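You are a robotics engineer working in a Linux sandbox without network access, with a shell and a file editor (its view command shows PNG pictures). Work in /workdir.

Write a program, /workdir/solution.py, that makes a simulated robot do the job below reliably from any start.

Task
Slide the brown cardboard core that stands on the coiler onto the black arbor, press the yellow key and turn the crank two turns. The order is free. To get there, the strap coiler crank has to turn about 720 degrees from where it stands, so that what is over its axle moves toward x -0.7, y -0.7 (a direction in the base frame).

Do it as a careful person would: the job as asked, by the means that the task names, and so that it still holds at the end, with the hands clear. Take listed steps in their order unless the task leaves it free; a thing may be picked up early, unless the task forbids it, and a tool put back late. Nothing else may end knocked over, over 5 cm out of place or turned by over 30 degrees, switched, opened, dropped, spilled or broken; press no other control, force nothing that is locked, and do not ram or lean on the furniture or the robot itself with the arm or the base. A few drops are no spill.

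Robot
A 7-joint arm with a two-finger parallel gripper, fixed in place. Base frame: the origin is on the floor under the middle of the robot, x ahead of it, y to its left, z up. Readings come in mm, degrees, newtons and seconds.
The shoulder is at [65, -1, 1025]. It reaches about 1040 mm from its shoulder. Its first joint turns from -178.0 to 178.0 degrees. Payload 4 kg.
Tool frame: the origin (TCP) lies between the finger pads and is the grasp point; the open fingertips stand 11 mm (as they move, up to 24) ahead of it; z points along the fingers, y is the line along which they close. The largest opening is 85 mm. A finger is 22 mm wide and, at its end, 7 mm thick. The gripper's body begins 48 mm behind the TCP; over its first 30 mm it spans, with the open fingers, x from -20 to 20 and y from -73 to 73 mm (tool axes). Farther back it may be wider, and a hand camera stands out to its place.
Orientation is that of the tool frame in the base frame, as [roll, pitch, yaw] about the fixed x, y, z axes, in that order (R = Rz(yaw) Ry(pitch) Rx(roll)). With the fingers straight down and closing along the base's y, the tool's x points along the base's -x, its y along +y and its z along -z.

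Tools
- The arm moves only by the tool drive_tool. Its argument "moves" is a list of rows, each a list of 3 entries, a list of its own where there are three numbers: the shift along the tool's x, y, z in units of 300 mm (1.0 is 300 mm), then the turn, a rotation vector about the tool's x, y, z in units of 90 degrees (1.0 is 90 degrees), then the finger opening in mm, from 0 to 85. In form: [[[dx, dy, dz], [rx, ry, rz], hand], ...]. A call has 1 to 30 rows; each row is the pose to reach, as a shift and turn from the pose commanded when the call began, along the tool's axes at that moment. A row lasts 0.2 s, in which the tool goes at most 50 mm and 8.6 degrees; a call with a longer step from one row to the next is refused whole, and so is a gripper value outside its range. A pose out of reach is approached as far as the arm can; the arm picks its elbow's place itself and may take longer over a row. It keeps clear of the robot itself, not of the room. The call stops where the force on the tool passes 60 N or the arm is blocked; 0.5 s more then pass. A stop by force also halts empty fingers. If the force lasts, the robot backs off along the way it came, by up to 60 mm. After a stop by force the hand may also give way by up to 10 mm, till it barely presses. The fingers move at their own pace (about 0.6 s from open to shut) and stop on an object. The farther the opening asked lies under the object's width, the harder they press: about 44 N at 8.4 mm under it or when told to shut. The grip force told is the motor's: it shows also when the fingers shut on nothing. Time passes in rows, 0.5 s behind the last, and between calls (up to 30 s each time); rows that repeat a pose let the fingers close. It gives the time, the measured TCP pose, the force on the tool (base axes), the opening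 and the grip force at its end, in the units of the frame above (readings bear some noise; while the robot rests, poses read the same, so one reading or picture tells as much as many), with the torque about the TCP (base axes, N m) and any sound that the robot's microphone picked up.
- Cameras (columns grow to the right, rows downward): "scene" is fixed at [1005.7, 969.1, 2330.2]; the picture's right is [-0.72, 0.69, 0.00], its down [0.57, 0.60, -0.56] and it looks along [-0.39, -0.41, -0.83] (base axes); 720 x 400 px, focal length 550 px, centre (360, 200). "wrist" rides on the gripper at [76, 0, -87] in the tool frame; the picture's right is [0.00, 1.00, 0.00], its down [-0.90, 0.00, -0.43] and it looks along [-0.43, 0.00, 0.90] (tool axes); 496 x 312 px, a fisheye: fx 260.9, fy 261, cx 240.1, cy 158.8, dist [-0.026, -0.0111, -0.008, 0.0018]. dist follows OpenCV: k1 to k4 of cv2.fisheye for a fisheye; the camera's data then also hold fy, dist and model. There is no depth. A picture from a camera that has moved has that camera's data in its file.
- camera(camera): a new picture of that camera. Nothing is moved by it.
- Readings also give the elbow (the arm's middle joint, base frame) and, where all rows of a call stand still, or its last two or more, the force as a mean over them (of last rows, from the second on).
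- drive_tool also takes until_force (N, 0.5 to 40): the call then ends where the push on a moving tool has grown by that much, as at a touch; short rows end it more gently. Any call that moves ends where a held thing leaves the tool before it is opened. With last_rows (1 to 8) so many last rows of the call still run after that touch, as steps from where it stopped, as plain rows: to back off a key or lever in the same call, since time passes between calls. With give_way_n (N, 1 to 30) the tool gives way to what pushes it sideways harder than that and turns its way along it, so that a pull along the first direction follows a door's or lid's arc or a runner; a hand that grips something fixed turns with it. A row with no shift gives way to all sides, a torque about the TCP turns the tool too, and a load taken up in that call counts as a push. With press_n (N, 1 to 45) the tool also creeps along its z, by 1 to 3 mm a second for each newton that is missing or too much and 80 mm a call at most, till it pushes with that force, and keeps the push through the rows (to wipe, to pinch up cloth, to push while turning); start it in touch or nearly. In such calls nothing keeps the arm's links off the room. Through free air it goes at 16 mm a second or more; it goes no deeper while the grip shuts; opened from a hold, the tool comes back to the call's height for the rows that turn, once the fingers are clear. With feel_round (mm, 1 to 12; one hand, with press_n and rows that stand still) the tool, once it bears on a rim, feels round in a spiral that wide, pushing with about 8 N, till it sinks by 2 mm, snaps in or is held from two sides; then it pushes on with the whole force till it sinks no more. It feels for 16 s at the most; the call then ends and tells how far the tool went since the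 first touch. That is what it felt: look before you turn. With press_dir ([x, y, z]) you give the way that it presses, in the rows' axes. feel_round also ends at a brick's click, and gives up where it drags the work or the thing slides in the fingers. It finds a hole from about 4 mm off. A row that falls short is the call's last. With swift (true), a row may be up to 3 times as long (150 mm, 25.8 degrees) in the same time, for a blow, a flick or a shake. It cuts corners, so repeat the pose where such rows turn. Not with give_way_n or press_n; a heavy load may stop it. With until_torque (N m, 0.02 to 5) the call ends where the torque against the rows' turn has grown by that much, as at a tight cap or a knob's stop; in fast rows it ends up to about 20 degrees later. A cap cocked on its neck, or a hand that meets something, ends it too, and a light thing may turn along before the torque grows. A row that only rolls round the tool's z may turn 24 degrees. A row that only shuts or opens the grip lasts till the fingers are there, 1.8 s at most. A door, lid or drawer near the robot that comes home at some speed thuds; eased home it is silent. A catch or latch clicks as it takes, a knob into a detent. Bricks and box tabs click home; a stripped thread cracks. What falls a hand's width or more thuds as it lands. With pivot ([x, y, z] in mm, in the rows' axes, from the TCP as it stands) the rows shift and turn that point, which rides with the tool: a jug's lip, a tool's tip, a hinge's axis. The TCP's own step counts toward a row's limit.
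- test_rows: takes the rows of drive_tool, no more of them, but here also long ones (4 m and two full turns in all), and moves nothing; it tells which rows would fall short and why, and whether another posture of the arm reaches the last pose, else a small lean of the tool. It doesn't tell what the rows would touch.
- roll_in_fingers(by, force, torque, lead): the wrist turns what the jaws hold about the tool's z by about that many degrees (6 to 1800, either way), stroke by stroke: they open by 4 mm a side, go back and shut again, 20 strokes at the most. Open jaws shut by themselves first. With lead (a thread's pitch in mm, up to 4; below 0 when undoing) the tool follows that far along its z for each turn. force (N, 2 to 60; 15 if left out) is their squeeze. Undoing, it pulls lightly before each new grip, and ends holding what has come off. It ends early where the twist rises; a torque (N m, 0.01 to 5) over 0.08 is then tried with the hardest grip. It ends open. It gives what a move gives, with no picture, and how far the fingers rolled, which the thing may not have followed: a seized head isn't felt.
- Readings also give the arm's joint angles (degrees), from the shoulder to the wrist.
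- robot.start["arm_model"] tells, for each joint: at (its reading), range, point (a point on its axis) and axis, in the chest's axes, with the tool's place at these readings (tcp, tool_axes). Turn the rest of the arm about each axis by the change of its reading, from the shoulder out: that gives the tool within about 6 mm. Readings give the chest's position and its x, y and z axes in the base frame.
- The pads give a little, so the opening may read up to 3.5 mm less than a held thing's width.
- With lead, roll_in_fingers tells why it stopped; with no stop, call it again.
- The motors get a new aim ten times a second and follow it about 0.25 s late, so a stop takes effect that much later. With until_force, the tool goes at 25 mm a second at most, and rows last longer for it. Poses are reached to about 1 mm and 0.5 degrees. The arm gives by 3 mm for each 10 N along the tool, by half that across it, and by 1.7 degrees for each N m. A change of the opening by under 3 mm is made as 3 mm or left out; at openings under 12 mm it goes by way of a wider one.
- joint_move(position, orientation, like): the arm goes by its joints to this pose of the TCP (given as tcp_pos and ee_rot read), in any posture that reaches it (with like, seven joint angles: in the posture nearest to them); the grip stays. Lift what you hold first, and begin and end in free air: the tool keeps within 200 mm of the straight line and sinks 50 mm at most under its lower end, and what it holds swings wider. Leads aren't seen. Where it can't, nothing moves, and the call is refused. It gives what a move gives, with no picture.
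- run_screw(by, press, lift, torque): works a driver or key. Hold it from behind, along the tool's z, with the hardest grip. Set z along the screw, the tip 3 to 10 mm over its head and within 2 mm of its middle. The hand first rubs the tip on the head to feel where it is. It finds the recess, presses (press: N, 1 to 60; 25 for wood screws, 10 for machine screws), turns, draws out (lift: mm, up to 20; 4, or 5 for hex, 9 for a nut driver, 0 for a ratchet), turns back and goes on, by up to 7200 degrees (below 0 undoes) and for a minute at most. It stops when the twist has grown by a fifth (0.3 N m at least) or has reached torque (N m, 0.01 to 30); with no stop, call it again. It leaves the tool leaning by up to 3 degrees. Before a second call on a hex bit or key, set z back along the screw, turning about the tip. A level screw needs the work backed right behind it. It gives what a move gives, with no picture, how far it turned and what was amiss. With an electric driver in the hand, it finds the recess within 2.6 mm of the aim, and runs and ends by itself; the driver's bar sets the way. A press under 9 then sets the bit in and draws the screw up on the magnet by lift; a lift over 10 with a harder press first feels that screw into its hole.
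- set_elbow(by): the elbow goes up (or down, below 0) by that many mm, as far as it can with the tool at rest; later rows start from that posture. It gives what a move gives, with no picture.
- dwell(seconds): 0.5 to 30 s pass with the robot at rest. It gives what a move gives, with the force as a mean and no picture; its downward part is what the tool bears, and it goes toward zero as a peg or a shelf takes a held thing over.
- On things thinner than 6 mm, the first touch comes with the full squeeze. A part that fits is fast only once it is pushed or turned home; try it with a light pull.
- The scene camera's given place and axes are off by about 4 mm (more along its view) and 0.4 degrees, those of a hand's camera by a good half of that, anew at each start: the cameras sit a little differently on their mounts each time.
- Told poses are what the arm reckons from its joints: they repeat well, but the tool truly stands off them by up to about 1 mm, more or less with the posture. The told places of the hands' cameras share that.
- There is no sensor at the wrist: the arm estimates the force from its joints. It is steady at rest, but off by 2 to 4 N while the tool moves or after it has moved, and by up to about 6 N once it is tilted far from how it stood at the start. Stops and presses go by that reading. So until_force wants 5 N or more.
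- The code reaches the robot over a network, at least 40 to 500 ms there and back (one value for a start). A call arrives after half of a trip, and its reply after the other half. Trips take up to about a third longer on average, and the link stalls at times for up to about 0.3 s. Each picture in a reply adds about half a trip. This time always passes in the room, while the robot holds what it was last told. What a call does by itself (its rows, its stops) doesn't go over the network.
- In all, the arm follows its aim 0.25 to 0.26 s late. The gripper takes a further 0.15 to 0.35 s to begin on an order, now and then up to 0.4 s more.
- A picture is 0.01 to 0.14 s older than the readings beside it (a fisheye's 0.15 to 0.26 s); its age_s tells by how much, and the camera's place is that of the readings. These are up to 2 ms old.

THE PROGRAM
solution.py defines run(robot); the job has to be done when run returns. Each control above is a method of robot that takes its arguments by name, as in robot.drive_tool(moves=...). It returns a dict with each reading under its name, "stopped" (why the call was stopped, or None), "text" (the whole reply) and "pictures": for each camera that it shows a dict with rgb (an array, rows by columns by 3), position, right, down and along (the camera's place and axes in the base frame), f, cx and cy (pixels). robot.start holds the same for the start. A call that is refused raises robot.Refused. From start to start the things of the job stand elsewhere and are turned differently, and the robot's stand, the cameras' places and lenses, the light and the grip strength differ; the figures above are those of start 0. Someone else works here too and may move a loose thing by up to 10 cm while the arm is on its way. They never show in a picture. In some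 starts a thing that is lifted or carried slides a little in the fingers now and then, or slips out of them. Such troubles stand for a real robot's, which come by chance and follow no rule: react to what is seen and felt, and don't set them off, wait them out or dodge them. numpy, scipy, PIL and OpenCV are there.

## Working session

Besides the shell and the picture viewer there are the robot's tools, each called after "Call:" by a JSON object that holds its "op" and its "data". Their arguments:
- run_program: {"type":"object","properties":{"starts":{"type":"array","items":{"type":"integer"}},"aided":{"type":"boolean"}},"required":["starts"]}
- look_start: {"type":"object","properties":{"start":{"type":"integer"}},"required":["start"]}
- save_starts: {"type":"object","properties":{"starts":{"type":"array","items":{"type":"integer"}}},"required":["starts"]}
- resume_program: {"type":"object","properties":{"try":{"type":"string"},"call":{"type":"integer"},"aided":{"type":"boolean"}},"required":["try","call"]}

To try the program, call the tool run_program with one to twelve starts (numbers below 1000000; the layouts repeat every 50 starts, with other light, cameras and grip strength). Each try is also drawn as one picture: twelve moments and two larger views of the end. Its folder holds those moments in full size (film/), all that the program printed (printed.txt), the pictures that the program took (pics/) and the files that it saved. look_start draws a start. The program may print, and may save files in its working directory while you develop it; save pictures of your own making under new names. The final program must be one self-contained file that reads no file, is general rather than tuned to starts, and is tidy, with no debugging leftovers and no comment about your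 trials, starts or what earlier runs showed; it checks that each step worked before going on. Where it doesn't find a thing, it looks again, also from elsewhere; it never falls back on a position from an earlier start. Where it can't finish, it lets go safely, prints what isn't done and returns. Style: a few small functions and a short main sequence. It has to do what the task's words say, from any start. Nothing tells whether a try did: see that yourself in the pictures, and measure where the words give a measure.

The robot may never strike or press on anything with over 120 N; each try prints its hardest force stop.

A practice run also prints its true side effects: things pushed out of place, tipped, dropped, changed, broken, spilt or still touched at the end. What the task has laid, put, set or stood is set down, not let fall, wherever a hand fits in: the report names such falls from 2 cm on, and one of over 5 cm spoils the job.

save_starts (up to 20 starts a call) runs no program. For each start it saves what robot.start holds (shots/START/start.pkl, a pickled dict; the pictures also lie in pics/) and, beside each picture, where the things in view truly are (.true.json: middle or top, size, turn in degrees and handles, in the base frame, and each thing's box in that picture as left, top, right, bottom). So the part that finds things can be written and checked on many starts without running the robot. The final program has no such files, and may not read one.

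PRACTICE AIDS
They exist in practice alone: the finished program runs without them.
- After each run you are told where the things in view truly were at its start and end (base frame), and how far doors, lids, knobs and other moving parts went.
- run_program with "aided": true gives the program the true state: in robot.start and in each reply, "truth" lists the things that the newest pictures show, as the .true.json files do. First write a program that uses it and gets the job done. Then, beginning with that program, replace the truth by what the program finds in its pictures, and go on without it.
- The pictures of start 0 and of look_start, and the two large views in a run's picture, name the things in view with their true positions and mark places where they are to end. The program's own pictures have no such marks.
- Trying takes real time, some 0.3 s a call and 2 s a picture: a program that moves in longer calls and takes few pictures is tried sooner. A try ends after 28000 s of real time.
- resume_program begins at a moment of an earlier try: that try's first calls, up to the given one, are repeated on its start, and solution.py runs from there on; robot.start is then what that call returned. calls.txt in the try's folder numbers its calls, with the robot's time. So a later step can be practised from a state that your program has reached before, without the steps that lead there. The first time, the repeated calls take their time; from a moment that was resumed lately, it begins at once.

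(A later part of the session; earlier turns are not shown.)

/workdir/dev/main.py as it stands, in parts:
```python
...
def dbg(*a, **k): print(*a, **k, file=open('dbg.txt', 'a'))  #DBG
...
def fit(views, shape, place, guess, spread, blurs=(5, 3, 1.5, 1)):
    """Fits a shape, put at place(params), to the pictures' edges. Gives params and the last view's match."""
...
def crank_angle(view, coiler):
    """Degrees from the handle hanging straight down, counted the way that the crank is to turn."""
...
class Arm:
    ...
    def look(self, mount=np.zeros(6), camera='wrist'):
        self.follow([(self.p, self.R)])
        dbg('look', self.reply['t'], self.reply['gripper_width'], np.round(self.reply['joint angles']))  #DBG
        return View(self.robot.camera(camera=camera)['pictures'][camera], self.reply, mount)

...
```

View /workdir/pics/g.png

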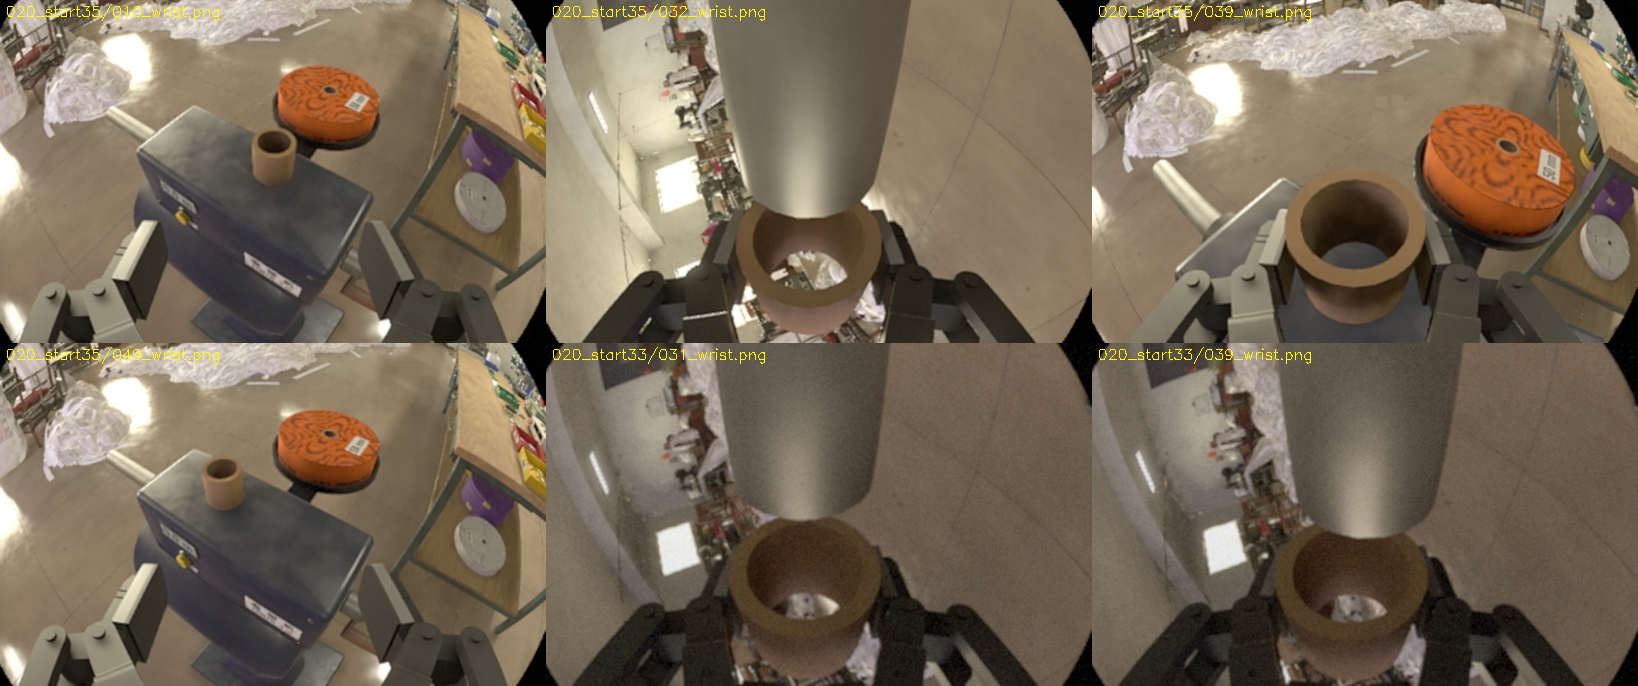

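```bash
cd /workdir && cp dev/main.py solution.py && wc -l dev/main.py && cat dev/main.py
```

```text
693 dev/main.py
"""Puts the cardboard core on the coiler's arbor, presses the yellow key and turns the crank twice.

Things are found by fitting their shapes to the edges in the hand camera's pictures.
"""
import cv2
import numpy as np
from scipy import ndimage
from scipy.spatial.transform import Rotation

X, Y, Z = np.eye(3)

# The coiler's shape (mm). Its frame has the origin on the axle at the crank's end of the head,
# x from the key's face to the back, y along the axle toward the arbor and z up.
AXLE_HEIGHT = 840
HEAD_MIDDLE, HEAD_HALF, HEAD_ROUND = 167 * Y, np.array([70, 165, 70]), 12
KEY, TAPE_ROLL = np.array([-83, 232, -15]), np.array([250, 162, 50])
LABELS = [(-70.5, 25.5, 118, -43.5, 0.5), (-72, 197.5, 268.5, 20, 47.5), (-70.5, 214, 250.5, -44.5, -32.5)]
COLLAR, ARBOR, KEY_CAP = (332 * Y, 371 * Y, 33), (371 * Y, 560 * Y, 17), (KEY + 13 * X, KEY, 10.5)
HANDLE, HANDLE_GRIP = (np.array([0, -32, -95]), np.array([0, -118, -95]), 12), np.array([0, -88, -95])
CORE_OUTER, CORE_INNER, CORE_HALF = 25.9, 19.9, 25
CORE_READY, CORE_SEAT = 622, 473  # y of the core's middle before the arbor's tip, and on the arbor

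OPEN, CORE_GRIP, HANDLE_OPEN = 85, 48, 50  # a harder grip would squash the core's bore
LEAN = 18  # degrees by which the fingers lean out of the core's cross-section
SLOPE = 28  # degrees by which the hand comes down to the arbor
CAMERA_ROOM = 15  # mm that the hand camera needs before its lens
GOOD_MATCH = 0.55
MOUNT_SPREAD = [2, 2, 4, 0.2, 0.2, 0.2]  # mm and degrees that the hand camera may sit off its given place

# Joints 2 to 7 of the postures with the wrist bent down, bent up, and bent sideways.
WRIST_DOWN, WRIST_UP, WRIST_ASIDE = [10, 0, 90, 0, 50, 0], [30, 0, 110, 60, -50, -20], [30, 0, 100, -80, 50, 50]


def dbg(*a, **k): print(*a, **k, file=open('dbg.txt', 'a'))  #DBG
class Failed(Exception):
    """A step can't be finished."""


# ---------------------------------------------------------------- shapes

def unit(v):
    return v / np.linalg.norm(v, axis=-1, keepdims=True)


def turn(axis, degrees=1):
    return Rotation.from_rotvec(np.multiply(axis, degrees), degrees=True).as_matrix()


def swing(a, b):
    """The shortest turn from direction a to direction b."""
    return Rotation.align_vectors(b, a)[0].as_matrix()


def line(a, b, count):
    """Edges are arrays of (point, direction) pairs."""
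    return np.stack([np.linspace(a, b, count + 2)[1:-1], np.tile(unit(b - a), (count, 1))], 1)


def rim(centre, axis, radius, count=60):
    u = unit(np.cross(axis, [0.3, 0.5, 0.8]))
    angles = np.linspace(0, 2 * np.pi, count, endpoint=False)[:, None]
    out = np.cos(angles) * u + np.sin(angles) * np.cross(axis, u)
    return np.stack([centre + radius * out, np.cross(axis, out)], 1)


def flanks(a, b, radius, eye, count):
    """The two straight edges that a cylinder from a to b shows to the eye."""
    axis = unit(b - a)
    sight = eye - a - np.dot(eye - a, axis) * axis
    near = min(radius / np.linalg.norm(sight), 1)
    side = np.sqrt(1 - near ** 2) * np.cross(axis, unit(sight))
    shifts = radius * (near * unit(sight) + [side, -side])
    return np.concatenate([line(a + shift, b + shift, count) for shift in shifts])


def rod_edges(a, b, radius, eye, count=40):
    return np.concatenate([flanks(a, b, radius, eye, count), rim(b, unit(b - a), radius)])


def in_rod(points, a, b, outer, inner=-1):
    along = (points - (a + b) / 2) @ unit(b - a)
    radial = np.linalg.norm(np.cross(points - a, unit(b - a)), axis=-1)
    return (abs(along) < np.linalg.norm(b - a) / 2 - 0.1) & (radial < outer - 0.1) & (radial > inner + 0.1)


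def in_coiler(points):
    beyond = np.maximum(abs(points - HEAD_MIDDLE) - HEAD_HALF + HEAD_ROUND, 0)
    in_head = np.linalg.norm(beyond, axis=-1) < HEAD_ROUND - 0.1
    return in_head | np.any([in_rod(points, *rod) for rod in (COLLAR, ARBOR, KEY_CAP)], 0)


def in_sight(points, eye, solid):
    steps = np.linspace(0, 1, 60)[:, None] ** 2
    return ~solid(points[:, None] + steps * (eye - points)[:, None]).any(1)


def coiler_edges(eye):
    edges = [rod_edges(*rod, eye) for rod in (COLLAR, ARBOR, KEY_CAP)]
    corners = HEAD_MIDDLE + (HEAD_HALF - HEAD_ROUND) * [[1, 1, 1], [1, -1, 1], [-1, -1, 1], [-1, 1, 1]]
    for a, b in zip(corners, np.roll(corners, 1, 0)):
        edges += [flanks(a, b, HEAD_ROUND, eye, 60), flanks(a, a * [1, 1, -1], HEAD_ROUND, eye, 20)]
    for x, y0, y1, z0, z1 in LABELS if eye[0] < -110 else []:
        corners = np.array([[x, y0, z0], [x, y1, z0], [x, y1, z1], [x, y0, z1]])
        edges += [line(a, b, 12) for a, b in zip(corners, np.roll(corners, 1, 0))]
    edges = np.concatenate(edges)
    return edges[in_sight(edges[:, 0], eye, in_coiler)]


def arbor_edges(eye):
    edges = rod_edges(*ARBOR, eye, 120)
    return edges[in_sight(edges[:, 0], eye, in_coiler)]


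def handle_edges(eye):
    edges = rod_edges(*HANDLE, eye)
    return edges[in_sight(edges[:, 0], eye, lambda points: in_rod(points, *HANDLE))]


def core_edges(eye):
    """The core's frame has the origin in its middle and z along its bore."""
    ends = CORE_HALF * Z, -CORE_HALF * Z
    rims = [rim(end, Z, radius) for end in ends for radius in (CORE_OUTER, CORE_INNER)]
    edges = np.concatenate(rims + [flanks(*ends, CORE_OUTER, eye, 12)])
    return edges[in_sight(edges[:, 0], eye, lambda points: in_rod(points, *ends, CORE_OUTER, CORE_INNER))]


# ---------------------------------------------------------------- pictures

def measured_pose(reading):
    return np.array(reading['tcp_pos']), Rotation.from_euler('xyz', reading['ee_rot'], degrees=True).as_matrix()


class View:
    """A picture, with the hand as it stood when the picture was taken."""

    def __init__(self, picture, reading, mount=np.zeros(6)):
        self.picture, self.mount = picture, mount
        self.tcp, self.tool = measured_pose(reading)
        self.opening = reading['gripper_width']
        self.rgb = picture['rgb'].astype(np.float32)
        self.lab = cv2.cvtColor(self.rgb / 255, cv2.COLOR_RGB2Lab) * np.float32([1, 1.5, 1.5])

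    def camera(self, mount=None):
        """The camera's place and axes, corrected for how it sits on its mount."""
        shift, tilt = np.split(self.mount if mount is None else mount, 2)
        axes = np.column_stack([self.picture[k] for k in ('right', 'down', 'along')])
        return self.picture['position'] + axes @ shift, axes @ turn(tilt)

    def project(self, points, mount=None):
        lens, (eye, axes) = self.picture, self.camera(mount)
        q = (points - eye) @ axes
        if 'dist' in lens:
            r = np.hypot(q[..., :1], q[..., 1:2]) + 1e-9
            angle = np.minimum(np.arctan2(r, q[..., 2:]), 1.4)
            scale = angle * np.polyval([*lens['dist'][::-1], 1], angle ** 2) / r
        else:
            scale = 1 / np.maximum(q[..., 2:], 1)
        return q[..., :2] * scale * [lens['f'], lens.get('fy', lens['f'])] + [lens['cx'], lens['cy']]

    def in_fingers(self, points):
        x, y, z = np.moveaxis((points - self.tcp) @ self.tool, -1, 0)
        beside = abs(y) - self.opening / 2
        return (abs(x) < 14) & (beside > 1) & (beside < np.clip(15 - z, 12, 70)) & (z < 26 - self.opening / 7)

    def shows(self, points):
        uv = self.project(points)
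        inside = ((uv > 4) & (uv < np.subtract(self.rgb.shape[1::-1], 5))).all(1)
        return inside & in_sight(points, self.camera()[0], self.in_fingers)

    def tones(self):
        """Log red, green and blue against the picture's usual colour, which takes out light and cast."""
        tones = np.log(cv2.GaussianBlur(self.rgb, (0, 0), 1) + 10)
        return np.moveaxis(tones - np.median(tones, (0, 1)), -1, 0)


def sample(image, uv, mode='constant'):
    return ndimage.map_coordinates(image, [uv[..., 1], uv[..., 0]], order=1, mode=mode)


def ramp(value, low, high):
    return np.clip((value - low) / (high - low), 0, 1)


def edge_evidence(lab, uv, normal, reach, blur):
    """For each point, from 0 to 1: is there an edge at each quarter pixel along its normal?"""
    across = np.arange(-4 * reach, 4 * reach + 1)[:, None, None] / 4 * normal[:, None, None]
    along = np.arange(-2, 3)[:, None] * (normal[:, ::-1] * [1, -1])[:, None, None]
    strips = uv[:, None, None] + across + along
    colour = np.array([sample(lab[..., c], strips, 'nearest').mean(2) for c in range(3)])
    slope = 4 * np.linalg.norm(ndimage.gaussian_filter1d(colour, 4, order=1, mode='nearest'), axis=0)
    peaks = (slope >= ndimage.maximum_filter1d(slope, 7)) * slope ** 2 / (slope ** 2 + 2)
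    lag = np.arange(-int(12 * blur), int(12 * blur) + 1)[None] / 4
    return np.exp(ndimage.grey_dilation(np.log(peaks + 1e-3), structure=-0.5 * (lag / blur) ** 2))


def edge_motion(view, shape, place, params):
    """The shape's edge points in the picture, their normals, and how each parameter moves them."""
    def pixels(p, step=0):
        origin, axes, *mount = place(p)
        return view.project(origin + (edges[:, 0] + step * edges[:, 1]) @ axes.T, *mount)

    origin, axes, *mount = place(params)
    edges = shape((view.camera(*mount)[0] - origin) @ axes)
    edges = edges[view.shows(origin + edges[:, 0] @ axes.T)]
    edges = edges[np.unique(pixels(params) // 5, axis=0, return_index=True)[1]]
    uv = pixels(params)
    normal = unit(pixels(params, 0.1) - uv)[:, ::-1] * [1, -1]
    gain = [100 * ((pixels(params + 0.01 * e) - uv) * normal).sum(1) for e in np.eye(len(params))]
    return uv, normal, np.array(gain)


def maximise(score, spread, rounds=16, count=800):
    """Cross-entropy search round zero; score takes many tries at once."""
    rng = np.random.default_rng(0)
    mean, cov = np.zeros(len(spread)), np.diag(np.square(spread))
    for _ in range(rounds):
        tries = rng.multivariate_normal(mean, cov, count)
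        best = tries[np.argsort(-score(tries))[:count // 16]]
        mean, cov = best.mean(0), (best - mean).T @ (best - mean) / len(best)
    return mean


def fit(views, shape, place, guess, spread, blurs=(5, 3, 1.5, 1)):
    """Fits a shape, put at place(params), to the pictures' edges. Gives params and the last view's match."""
    def support(steps):
        at = np.clip(np.rint(4 * (steps @ gain + reach)).astype(int), 0, 8 * reach)
        return evidence[np.arange(len(evidence)), at]

    def score(steps):
        return support(steps).sum(1) - 0.5 * (((params + steps - guess) / spread) ** 2).sum(1)

    params, spread = np.array(guess, float), np.array(spread, float)
    for k, blur in enumerate(blurs):
        motions = [edge_motion(view, shape, place, params) for view in views]
        seen = len(motions[-1][0])
        if seen < 12:
            return params, 0
        gain = np.hstack([motion[2] for motion in motions])
        reach = int(np.clip(2.5 * np.linalg.norm(gain.T * spread, axis=1).max() / 2 ** k, 8, 60))
        evidence = np.vstack([edge_evidence(v.lab, *m[:2], reach, blur) for v, m in zip(views, motions)])
        step = maximise(score, spread / 2 ** k)
        params += step
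    dbg('   fit', shape.__name__, np.round(params - guess, 1), round(support(step)[-seen:].mean(), 2))  #DBG
    return params, support(step)[-seen:].mean()


# ---------------------------------------------------------------- finding things

class Coiler:
    """Where the coiler stands and how the hand camera sits, from all good views so far."""

    def __init__(self, views):
        self.views = views[-1:]
        self.keep(np.r_[self.rough_pose(views), np.zeros(6)])

    @staticmethod
    def place(params):
        """params: x and y of the head's middle, its yaw, then the errors of the camera's mount."""
        axes = turn(Z, params[2])
        return np.array([*params[:2], AXLE_HEIGHT]) - axes @ HEAD_MIDDLE, axes, params[3:]

    @staticmethod
    def rough_pose(views):
        """x, y and yaw from colours alone: the navy head and drum, the orange tape roll, the yellow key."""
        def score(poses):
            middles, axes = np.insert(poses[:, :2], 2, AXLE_HEIGHT, 1)[:, None], turn(Z, -poses[:, 2:])
            return sum(weight * sample(image, view.project(middles + (points - HEAD_MIDDLE) @ axes)).mean(1)
                       for view, image, points, weight in clues)

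        head = np.mgrid[-60:61:120, 15:320:76, -50:61:110].reshape(3, -1).T
        body = np.vstack([head] + [rim(np.array([0, y, -190]), Y, 100, 6)[:, 0] for y in (30, 200, 370)])
        clues = []
        for view in views:
            r, g, b = view.tones()
            yellow = ndimage.maximum_filter(ramp(g - b, 0.35, 0.6) * ramp(r - g, 0.3, 0.2), 9)
            clues += [(view, ramp(b - r, 0.1, 0.35), body, 1),
                      (view, ramp(r - g, 0.3, 0.5), rim(TAPE_ROLL, Z, 70, 8)[:, 0], 0.4),
                      (view, cv2.GaussianBlur(yellow, (0, 0), 5), KEY[None], 0.3)]
        poses = np.mgrid[-200:1100:50, -1000:1000:50, 0:360:15].reshape(3, -1).T
        best = poses[np.argmax(score(poses))]
        return best + maximise(lambda steps: score(best + steps), [40, 40, 12], 8, 400)

    def keep(self, params):
        self.params = params
        self.origin, self.axes, self.mount = self.place(params)

    def refine(self, view, wide=False):
        """Takes in one more view, if the coiler's outline is found in it."""
        views, pose = self.views + [view], self.params[:3]
        if wide:
            pose, _ = fit(views, coiler_edges, lambda p: self.place(p)[:2], pose, [20, 20, 6])
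        params, match = fit(views, coiler_edges, self.place, np.r_[pose, np.zeros(6)], [5, 5, 1] + MOUNT_SPREAD)
        if match > GOOD_MATCH:
            self.views = views
            self.keep(params)
        dbg('coiler', np.round(self.origin, 1), np.round(self.params[2:], 2))  #DBG
        return match > GOOD_MATCH

    def at(self, *point):
        return self.origin + self.axes @ np.hstack(point)

    def local(self, point):
        return (point - self.origin) @ self.axes

    def hand(self, pitch, heading=0, roll=0):
        """Tool axes for fingers pitched down and turned from the coiler's x; the camera is on top at roll 0."""
        return self.axes @ turn(Z, heading) @ turn(Y, 90 + pitch) @ turn(Z, 180 + roll)


def find_core(view, spots, axes, spread):
    """The core's middle near the brownest of these spots, if its outline is there."""
    r, g, b = view.tones()
    brown = ramp(r - b, 0.05, 0.25) * ramp(r - g, 0.45, 0.3)
    wall = np.vstack([rim(h * Z, Z, 23, 12)[:, 0] for h in (-22, 0, 25)]) @ axes.T
    score = sample(brown, view.project(spots[:, None] + wall)).mean(1)
    for _ in range(3):
        spot = spots[np.argmax(score)]
        centre, match = fit([view], core_edges, lambda p: (p, axes), spot, spread)
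        if match > GOOD_MATCH:
            return centre
        score[np.linalg.norm(spots - spot, axis=1) < 25] = 0
    return None


def core_on_top(view, coiler):
    spots = np.mgrid[-66:67:3, 4:331:3, 95:96].reshape(3, -1).T
    return find_core(view, coiler.origin + spots @ coiler.axes.T, np.eye(3), [5, 5, 2])
< truncated lines 330-344 >
...ses = [[x, 0, z, 0, 0] for x, z in ((-5, 0), (-18, 3), (-8, 12), (-22, 14), (8, 0))]
    params, match = max((fit([view], core_edges, place, guess, [7, 2, 7, 5, 1]) for guess in guesses), key=lambda f: f[1])
    centre, axes = place(params)
    return (centre, axes[:, 2]) if match > GOOD_MATCH else None


def arbor_from_near(view, coiler):
    """The arbor's frame as this very picture shows it, so that the camera's errors cancel against the core's."""
    def place(p):
        axes = coiler.axes @ turn([p[3], 0, p[4]])
        return coiler.at(ARBOR[1] + p[:3]) - axes @ ARBOR[1], axes

    params, match = fit([view], arbor_edges, place, np.zeros(5), [3, 3, 3, 0.3, 0.3])
    return place(params) if match > GOOD_MATCH else None


def crank_angle(view, coiler):
    """Degrees from the handle hanging straight down, counted the way that the crank is to turn."""
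    def place(p):
        return coiler.at(p[1:]), coiler.axes @ turn(Y, -p[0])

    r, g, _ = view.tones()
    angles, handle = np.arange(0, 360, 3), line(*HANDLE[:2], 12)[:, 0]
    points = coiler.origin + handle @ turn(Y, angles[:, None]) @ coiler.axes.T
    score = sample(ramp(r - g, 0.03, 0.2) * ramp(r - g, 0.55, 0.4), view.project(points)).mean(1)
    for _ in range(3):
        angle = angles[np.argmax(score)]
        params, match = fit([view], handle_edges, place, [angle, 0, 0, 0], [6, 1, 2, 1])
        if match > GOOD_MATCH:
            return params[0]
        score[abs(wrap(angles - angle)) < 15] = 0
    return None


def wrap(degrees):
    return (degrees + 180) % 360 - 180


# ---------------------------------------------------------------- the arm

class Arm:
    """Moves the tool to poses in the base frame, and keeps the pose last commanded."""

    def __init__(self, robot):
        self.robot, self.opening = robot, OPEN
        self.take(robot.start)

    def take(self, reply):
        self.reply = reply
        self.p, self.R = measured_pose(reply)

    def follow(self, poses, **limits):
        """True if the tool came through all poses without a stop."""
        for k in range(0, len(poses), 30):
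            part = poses[k:k + 30]
            rows = [[(self.R.T @ (p - self.p) / 300).tolist(),
                     (Rotation.from_matrix(self.R.T @ R).as_rotvec(degrees=True) / 90).tolist(),
                     self.opening] for p, R in part]
            self.take(self.robot.drive_tool(moves=rows, **limits))
            if self.reply['stopped'] or 'out of reach' in self.reply['text']:
                dbg('STOP', [l for l in self.reply['text'].split('\n') if l.startswith(('stopped', 'out of', 'heard', 'force'))])  #DBG
                return False
            self.p, self.R = part[-1]
        return True

    def go(self, p, R=None, step=40, **limits):
        """Along a straight line, with one more row to settle."""
        rotation = Rotation.from_matrix(self.R.T @ (self.R if R is None else R)).as_rotvec(degrees=True)
        count = int(max(np.linalg.norm(p - self.p) / step, np.linalg.norm(rotation) / 8)) + 1
        shares = np.minimum(np.arange(1, count + 2) / count, 1)
        return self.follow([(self.p + s * (p - self.p), self.R @ turn(rotation, s)) for s in shares], **limits)

    def travel(self, *poses):
        """Through free air, where nothing should stop the tool."""
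        for pose in poses:
            if not self.go(*pose):
                raise Failed(self.reply['stopped'] or 'a pose is out of reach')

    def grip(self, opening):
        self.opening = opening
        self.follow([(self.p, self.R)])
        return self.reply['gripper_width']

    def change_posture(self, p, R, posture):
        """Goes by the joints; where that is refused, from a little higher or nearer."""
        wrist = p - 310 * R[:, 2]
        like = [np.degrees(np.arctan2(wrist[1], wrist[0] - 60)), *posture]
        orientation = Rotation.from_matrix(R).as_euler('xyz', degrees=True).tolist()
        for detour in (0 * Z, 50 * Z, 50 * Z - 80 * unit(p * [1, 1, 0]), 120 * Z):
            try:
                self.take(self.robot.joint_move(position=(p + detour).tolist(), orientation=orientation, like=like))
                return self.travel((p, R))
            except self.robot.Refused as why:
                print('REFUSED', why)  #DBG
                self.go(self.p + 25 * Z - 25 * unit(self.p * [1, 1, 0]))
        raise Failed('the arm finds no way to its next posture')

    def look(self, mount=np.zeros(6), camera='wrist'):
        self.follow([(self.p, self.R)])
        dbg('look', self.reply['t'], self.reply['gripper_width'], np.round(self.reply['joint angles']))  #DBG
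        return View(self.robot.camera(camera=camera)['pictures'][camera], self.reply, mount)

    def holds_core(self):
        return self.opening == CORE_GRIP and self.reply['gripper_width'] > CORE_GRIP + 1.2


# ---------------------------------------------------------------- the steps

def find_coiler(arm):
    start = arm.robot.start
    views = [View(start['pictures'][camera], start) for camera in ('scene', 'wrist')]
    for heading in (45, -90, 135, 0):
        coiler = Coiler(views)
        try:
            arm.change_posture(coiler.at(-100, 220, 260), coiler.hand(65), WRIST_DOWN)
            if coiler.refine(arm.look(), wide=True):
                return coiler
        except Failed:
            pass
        arm.go(arm.p + 40 * Z, turn(Z, heading) @ arm.R)
        views = [arm.look(camera=camera) for camera in ('scene', 'wrist')]
    raise Failed('the coiler is not to be seen')


def survey_pose(coiler, x=-150, y=30, heading=35):
    return coiler.at(x, y, 250), coiler.hand(25, heading)


def search_core(arm, coiler):
    for station in ((), (-130, 130), (-110, -30, 50)):
        arm.travel(survey_pose(coiler, *station))
        centre = core_on_top(arm.look(coiler.mount), coiler)
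        if centre is not None:
            return centre
    raise Failed('the core is not to be seen on the coiler')


def pick_core(arm, coiler):
    """Takes the standing core from the side, once a close look shows it where it was expected."""
    hand = coiler.hand(LEAN, 35)
    centre, moved = search_core(arm, coiler), True
    for _ in range(4):
        arm.travel((centre + 55 * Z - 50 * hand[:, 2], hand))
        expected, centre = centre, core_on_top(arm.look(coiler.mount), coiler)
        moved = centre is None or np.linalg.norm(centre - expected) > 12
        if centre is None or not moved:
            break
    dbg('core', centre)  #DBG
    if not moved and arm.go(centre + 4.5 * Z + 3 * hand[:, 2], step=15, until_force=8):
        arm.grip(CORE_GRIP)
        if arm.holds_core() and arm.go(arm.p + 35 * Z, step=20) and arm.holds_core():
            return True
    let_go(arm, coiler)
    return False


def threading_hand(coiler):
    """Tool axes that lay the held core along the arbor, with the camera toward the arbor's root."""
    return coiler.hand(SLOPE, 0, 90) @ turn(Y, -LEAN)


def route_to_arbor(coiler):
    hand = threading_hand(coiler)
    return [(coiler.at(-20, 420, 145), coiler.hand(LEAN, 35)), (coiler.at(-50, CORE_READY, 60), hand),
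            (coiler.at(0, CORE_READY, 0), hand)]


def line_up(arm, coiler):
    """Brings the bore in line with the arbor by eye. Gives how far the core can then be pushed, or None."""
    for _ in range(6):
        view = arm.look(coiler.mount)
        core, arbor = core_in_hand(view), arbor_from_near(view, coiler)
        if not arm.holds_core():
            break
        if core is None or arbor is None:
            arm.go(arm.p + coiler.axes @ [-3, 0, 2], until_force=8)
            continue
        (centre, bore), (origin, axes) = core, arbor
        camera = view.camera()[0] - centre
        camera_gap = np.linalg.norm(np.cross(camera, bore))
        if camera_gap < ARBOR[2] + CAMERA_ROOM:
            break
        righting, goal = swing(bore, -axes[:, 1]), origin + CORE_READY * axes[:, 1]
        off = np.linalg.norm(np.cross(goal - centre, bore)) + 40 * np.linalg.norm(np.cross(bore, axes[:, 1]))
        dbg('off', round(off, 2), np.round(axes.T @ (centre - origin), 1), round(camera_gap), round(camera @ bore))  #DBG
        aim = goal + righting @ (view.tcp - centre) + arm.p - view.tcp
        if arm.go(aim, righting @ arm.R, step=15, until_force=8) and off < 1.5:
            obstacle = COLLAR[0] if camera_gap > COLLAR[2] + CAMERA_ROOM else COLLAR[1]
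            return CORE_READY - max(CORE_SEAT, obstacle[1] + 35 + camera @ bore)
    return None


def thread_core(arm, coiler):
    """Pushes the core over the arbor's tip; where it meets the tip, backs off and lines up again."""
    axle = coiler.axes[:, 1]
    for _ in range(4):
        depth = line_up(arm, coiler)
        if depth is None:
            break
        ready = arm.p
        arm.go(ready - depth * axle, step=10, until_force=8)
        if CORE_READY - (ready - arm.p) @ axle < ARBOR[1][1] - 15 and arm.holds_core():
            return True
        if arm.holds_core():
            arm.go(ready, step=10)
    return False


def seat_core(arm, coiler):
    """Lets go and looks at the arbor; slides the core further where it hangs short of its seat."""
    hand, back = threading_hand(coiler), -90 * coiler.hand(SLOPE)[:, 2]
    for _ in range(4):
        arm.grip(OPEN)
        arm.travel((arm.p + back, None, 25))
        for y in (490, 550):
            arm.travel((coiler.at(0, y, 0) + back, hand))
            along = core_on_arbor(arm.look(coiler.mount), coiler)
            if along is not None:
                break
        dbg('on arbor', along)  #DBG
        if along is None or along < CORE_SEAT + 15:
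            return along is not None
        arm.travel((coiler.at(0, along, -3) + back,))
        if arm.go(arm.p - back, step=15, until_force=8):
            arm.grip(CORE_GRIP)
            arm.go(coiler.at(0, along, 0))
            arm.go(coiler.at(0, CORE_SEAT, 0), step=10, until_force=10)
    return False


def put_back(arm, coiler):
    """Stands the held core on the middle of the head again."""
    hand = coiler.hand(LEAN, 35)
    route = route_to_arbor(coiler)[1::-1] if coiler.local(arm.p)[1] > 500 else []
    if not all(arm.go(*pose) for pose in route + [(coiler.at(0, 200, 145), hand)]):
        return
    core = core_in_hand(arm.look(coiler.mount))
    centre, bore = (arm.p, Z) if core is None else core
    righting = swing(bore, Z)
    arm.go(arm.p, righting @ arm.R)
    arm.go(coiler.at(0, 200, 85) + righting @ (arm.p - centre), step=8, until_force=6)


def let_go(arm, coiler):
    """Sets down what is held, opens the hand and withdraws to a height that clears the coiler."""
    if arm.holds_core():
        put_back(arm, coiler)
    arm.grip(OPEN if arm.opening == CORE_GRIP else max(arm.opening, HANDLE_OPEN))
    arm.go(arm.p - 40 * arm.R[:, 2], step=20, until_force=15)
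    arm.go(arm.p + max(220 - coiler.local(arm.p)[2], 0) * Z)
    arm.opening = OPEN


def mount_core(arm, coiler):
    arm.change_posture(*survey_pose(coiler), WRIST_UP)
    coiler.refine(arm.look())
    for _ in range(5):
        if not pick_core(arm, coiler):
            continue
        arrived = all(arm.go(*pose) and arm.holds_core() for pose in route_to_arbor(coiler))
        if arrived and (thread_core(arm, coiler) or not arm.holds_core()) and seat_core(arm, coiler):
            return arm.travel((coiler.at(-80, 450, 230),))
        let_go(arm, coiler)
    raise Failed('the core would not go on')


def press_key(arm, coiler):
    """Presses with the shut fingertips until the key clicks."""
    hand, inward = coiler.hand(10, 40, 90), coiler.axes[:, 0]
    tip = hand @ [11, 0, 24]
    beside = coiler.at(-170, 60, 60), coiler.hand(25, 40, 90)
    arm.change_posture(coiler.at(-140, 40, 230), coiler.hand(45, 30, 90), WRIST_ASIDE)
    arm.opening = 0
    arm.travel(beside)
    for force in (35, 40, 40):
        arm.travel((coiler.at(KEY) - 30 * inward - tip, hand))
        coiler.refine(arm.look())
        before = coiler.at(KEY) - 30 * inward - tip
        arm.go(before + 60 * inward, step=4, until_force=force)
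        clicked = 'click' in arm.reply['text']
        dbg('key', clicked, np.round(coiler.axes.T @ (arm.p + tip - coiler.origin), 1))  #DBG
        arm.travel((before, hand))
        if clicked:
            break
    arm.travel(beside)
    if not clicked:
        raise Failed('the key did not click')


def crank_pose(coiler, angle, pitch, back=0):
    hand = coiler.hand(pitch, 0, 90) @ turn(Y, -5)
    return coiler.at(turn(Y, -angle) @ HANDLE_GRIP) - back * hand[:, 2], hand


def look_at_crank(arm, coiler):
    for pitch, back in ((45, 140), (30, 150), (55, 170)):
        hand = crank_pose(coiler, 0, pitch)[1]
        arm.travel((coiler.at(0, -110, 0) - back * hand[:, 2], hand))
        view = arm.look(coiler.mount)
        angle = crank_angle(view, coiler)
        if angle is not None:
            return angle
    raise Failed("the crank's handle is not to be seen")


def crank_strokes(arm, coiler, angle, goal):
    """Turns in strokes, the hand rolling with the handle, while all goes well. Gives the angle reached."""
    arm.opening = HANDLE_OPEN
    arm.travel(crank_pose(coiler, angle, 45, back=70))
    going = arm.go(*crank_pose(coiler, angle, 45), step=15, until_force=15)
    while going and goal - angle > 3 and 18 < arm.grip(0) < 28:
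        stroke = (goal - angle) / np.ceil((goal - angle) / 47)
        going = arm.follow([crank_pose(coiler, angle + s, 45 - s) for s in np.linspace(0, stroke, 8)[1:]])
        dbg('  stroke', round(angle), arm.reply['gripper_width'], np.round(np.linalg.norm(arm.reply['force'])), end=';')  #DBG
        x, _, z = coiler.local(measured_pose(arm.reply)[0])
        angle += wrap(np.degrees(np.arctan2(x, -z)) - angle)
        arm.grip(HANDLE_OPEN)
        if going and goal - angle > 3:
            going = arm.go(*crank_pose(coiler, angle, 45))
    arm.grip(HANDLE_OPEN)
    arm.travel((arm.p - 70 * arm.R[:, 2], None, 25))
    return angle


def turn_crank(arm, coiler):
    arm.opening = OPEN
    angle = look_at_crank(arm, coiler)
    goal = angle + 720
    for _ in range(6):
        reached = crank_strokes(arm, coiler, angle, goal)
        arm.opening = OPEN
        angle = reached + wrap(look_at_crank(arm, coiler) - reached)
        dbg('crank', goal - 720, reached, angle)  #DBG
        if goal - angle < 8:
            return arm.travel((coiler.at(-170, -120, 190),))
    raise Failed(f'{goal - angle:.0f} degrees are missing')


def run(robot):
    arm = Arm(robot)
    try:
        coiler = find_coiler(arm)
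    except (Failed, robot.Refused) as why:
        print(f'Nothing is done: {why}.')
        return
    for step, job in ((mount_core, 'put the core on the arbor'), (press_key, 'press the yellow key'),
                      (turn_crank, 'turn the crank two turns')):
        try:
            step(arm, coiler)
        except (Failed, robot.Refused) as why:
            print(f'Not done: {job} ({why}).')
            let_go(arm, coiler)
```

```bash
cd /workdir && sed -n 322,352p dev/main.py; cat dev/inject.py; cat dev/mk.py; cat dev/summ.py; ls; ls tries 2>/dev/null | tail -30
```

```text
    return None


def core_on_top(view, coiler):
    spots = np.mgrid[-66:67:3, 4:331:3, 95:96].reshape(3, -1).T
    return find_core(view, coiler.origin + spots @ coiler.axes.T, np.eye(3), [5, 5, 2])


def core_on_arbor(view, coiler):
    """How far along the axle the core's middle hangs, or None."""
    spots = np.array([coiler.at(0, y, -3) for y in range(396, 566, 3)])
    centre = find_core(view, spots, coiler.axes @ turn(X, 90), [3, 3, 3])
    return None if centre is None else coiler.local(centre)[1]


def core_in_hand(view):
    """The held core's middle and the direction of its bore, wherever it has slid to between the pads."""
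    def place(p):
        return view.tcp + view.tool @ p[:3], view.tool @ turn(Z, p[4]) @ turn(Y, 90 + LEAN + p[3])

    guesses = [[x, 0, z, 0, 0] for x, z in ((-5, 0), (-18, 3), (-8, 12), (-22, 14), (8, 0))]
    params, match = max((fit([view], core_edges, place, guess, [7, 2, 7, 5, 1]) for guess in guesses), key=lambda f: f[1])
    centre, axes = place(params)
    return (centre, axes[:, 2]) if match > GOOD_MATCH else None


def arbor_from_near(view, coiler):
    """The arbor's frame as this very picture shows it, so that the camera's errors cancel against the core's."""
    def place(p):
        axes = coiler.axes @ turn([p[3], 0, p[4]])
        return coiler.at(ARBOR[1] + p[:3]) - axes @ ARBOR[1], axes

import hashlib
_run=run; _follow=Arm.follow; _line_up=line_up; _look=Arm.look; _seat=seat_core
ST=dict(n=0,done=False)
def run(robot):
    mode=MODES.get(round(robot.start['tcp_pos'][2],1)); print('MODE',mode)
    g=globals()
    g['press_key']=g['turn_crank']=lambda *a:None
    def drop(arm):
        arm.robot.drive_tool(moves=[[[0,0,0],[0,0,0],56]]*2); arm.take(arm.robot.drive_tool(moves=[[[0,0,0],[0,0,0],48]]*3)); ST['done']=True
    def follow(self,poses,**kw):
        held=self.holds_core()
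        if held and not ST['done']:
            ST['n']+=1
            if mode=='lift' and ST['n']==1: _follow(self,poses,**kw); drop(self); return False
            if mode=='carry' and ST['n']==2: _follow(self,poses[:2],**kw); drop(self); return False
            if mode=='dropon' and kw.get('until_force') and len(poses)>12: _follow(self,poses[:8],**kw); drop(self); return False
            if mode=='short' and kw.get('until_force') and len(poses)>12: _follow(self,poses[:9],**kw); ST['done']=True; return False
        return _follow(self,poses,**kw)
    Arm.follow=follow
    def lu(arm,c):
        d=_line_up(arm,c)
        if not ST['done'] and mode in('miss','miss2'): arm.go(arm.p+(Z*6 if mode=='miss' else c.axes[:,0]*4)); ST['done']=True
        if not ST['done'] and mode=='back': ST['done']=True; return None
        return d
    g['line_up']=lu
    _run(robot)
import sys,pickle
m=dict(a.split(':') for a in sys.argv[1:])
M={round(pickle.load(open(f'shots/{s}/start.pkl','rb'))['tcp_pos'][2],1):v for s,v in m.items()}
assert len(M)==len(m)
open('solution.py','w').write(open('dev/main.py').read()+f'\nMODES={M}\n'+open('dev/inject.py').read())
import sys,glob,re
for d in sorted(glob.glob(f'runs/{sys.argv[1]}_start*'),key=lambda s:int(s.split('start')[1])):
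    L=open(d+'/dbg.txt').read().replace(';',';\n').split('\n')
    q={}
    for l in L:
        m=re.match(r'\s+fit (\w+)_edges .* ([\d.]+)$',l)
        if m: q.setdefault(m[1],[]).append(m[2][1:])
    st=[l.split() for l in L if l.strip().startswith('stroke')]
    print(d.split('start')[1],*[k[:4]+' '+''.join(v) for k,v in q.items()],*[l[:12] for l in L if l.startswith('on arbor')],'| off',*[l.split()[1] for l in L if l.startswith('off')],'|',*[l for l in L if l.startswith('key')],'| n',len(st),'F',max([float(s[3][:-1]) for s in st]+[0]),'w',min([float(s[2]) for s in st]+[99]))
    for l in L:
        if l.startswith('STOP') and 'click' not in l: print('     ',l[:170])
dev
mont.py
pics
runs
shots
solution.py
start0
tbl.py
```

```bash
cd /workdir && ls runs | tail -12; d=$(ls -d runs/*_start35 | tail -1); echo $d; cat $d/printed.txt; cat $d/dbg.txt | grep -v fit; cat $d/calls.txt | cut -c1-260 | sed -n 20,45p
```

```text
019_start24
019_start25
019_start26
019_start27
019_start28
020_start29
020_start30
020_start31
020_start32
020_start33
020_start34
020_start35
runs/020_start35
MODE back
look 10.4 85.1 [56. 21. 12. 76. -6. 58.  4.]
coiler [687.3 359.6 840. ] [ 4.512e+01  5.900e-01 -2.000e-02  6.100e-01  9.000e-02  4.000e-02
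 -2.000e-02]
look 22.5 85.1 [ 22.  30.  34.  98.  97. -84. -58.]
coiler [686.8 359.6 840. ] [45.18  0.33 -0.    1.93  0.13  0.11 -0.09]
look 25.8 85.1 [ 22.  30.  34.  98.  97. -84. -58.]
look 29.4 85.1 [ 30.  45.  25.  94.  76. -74. -48.]
core [605.70564905 467.13083718 934.46300753]
look 46.3 50.7 [ 79.  61.  -6.  84. -33. -33. -73.]
off 5.45 [ 2.000e-01  6.343e+02 -2.900e+00] 51 113
look 50.3 50.7 [ 71.  61. -14.  87. -22. -35. -75.]
off 0.39 [-1.000e-01  6.222e+02 -1.000e-01] 51 113
look 61.8 50.7 [ 37.  44.  17.  99.  68. -64. -42.]
STOP ['force: [-1.8, -1.6, -0.1]', 'stopped in row 1: the held thing left the tool; the commanded pose is now the measured one']
look 73.9 85.1 [ 18.  29.  28.  98.  98. -81. -58.]
look 77.9 85.1 [ 34.  40.  18. 103.  72. -66. -42.]
core [546.21051209 508.99339268 934.05900259]
look 94.9 50.7 [ 76.  61. -11.  83. -34. -34. -69.]
off 3.57 [ -2.4 631.8   0.8] 52 108
look 98.8 50.7 [ 74.  61. -12.  84. -31. -34. -70.]
off 0.64 [-1.000e-01  6.226e+02 -4.000e-01] 52 108
look 114.2 85.1 [ 62.  48. -18. 113. -18. -47. -78.]
on arbor 473.66762351957476
20 45.2 s drive_tool
21 46.3 s drive_tool
22 46.6 s camera
23 49.3 s drive_tool
24 50.3 s drive_tool
25 50.6 s camera
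26 52.9 s drive_tool
27 54.3 s drive_tool
28 58.2 s drive_tool
29 60.7 s drive_tool
30 61.8 s drive_tool
31 62.1 s camera
32 64.4 s drive_tool
33 65.1 s drive_tool
34 66.7 s drive_tool
35 69.3 s drive_tool
36 70.8 s drive_tool
37 72.8 s drive_tool
38 73.9 s drive_tool
39 74.3 s camera
40 76.9 s drive_tool
41 77.9 s drive_tool
42 78.3 s camera
43 83.0 s drive_tool
44 84.6 s drive_tool
45 86.1 s drive_tool
```

```bash
cd /workdir && python3 - <<'E'
s=open('dev/main.py').read()
s=s.replace("GOOD_MATCH = 0.55","GOOD_MATCH = 0.5  # share of a shape's edge points that must lie on edges in the picture")
s=s.replace("""    guesses = [[x, 0, z, 0, 0] for x, z in ((-5, 0), (-18, 3), (-8, 12), (-22, 14), (8, 0))]
    params, match = max((fit([view], core_edges, place, guess, [7, 2, 7, 5, 1]) for guess in guesses), key=lambda f: f[1])
""","""    fits = [fit([view], core_edges, place, [x, 0, z, 0, 0], [7, 2, 7, 5, 1])
            for x, z in ((-5, 0), (-18, 3), (-8, 12), (-22, 14), (8, 0))]
    params, match = max(fits, key=lambda result: result[1])
""")
s=s.replace("""            except self.robot.Refused as why:
                print('REFUSED', why)  #DBG
""","""            except self.robot.Refused:
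                dbg('REFUSED')  #DBG
""")
s=s.replace("""        view = arm.look(coiler.mount)
        angle = crank_angle(view, coiler)
""","""        angle = crank_angle(arm.look(coiler.mount), coiler)
""")
open('dev/main.py','w').write(s)
E
cat > dev/final.sh <<'E'
grep -v '#DBG' /workdir/dev/main.py > /workdir/solution.py
E
sh dev/final.sh; python3 -m pyflakes solution.py; python3 -m pycodestyle --max-line-length=120 solution.py; awk 'length>120' solution.py; grep -n "dbg\|open(" solution.py; python3 -c "import solution"; wc -l solution.py
```

```text
681 solution.py
python3.13: No module named pyflakes
python3.13: No module named pycodestyle
```

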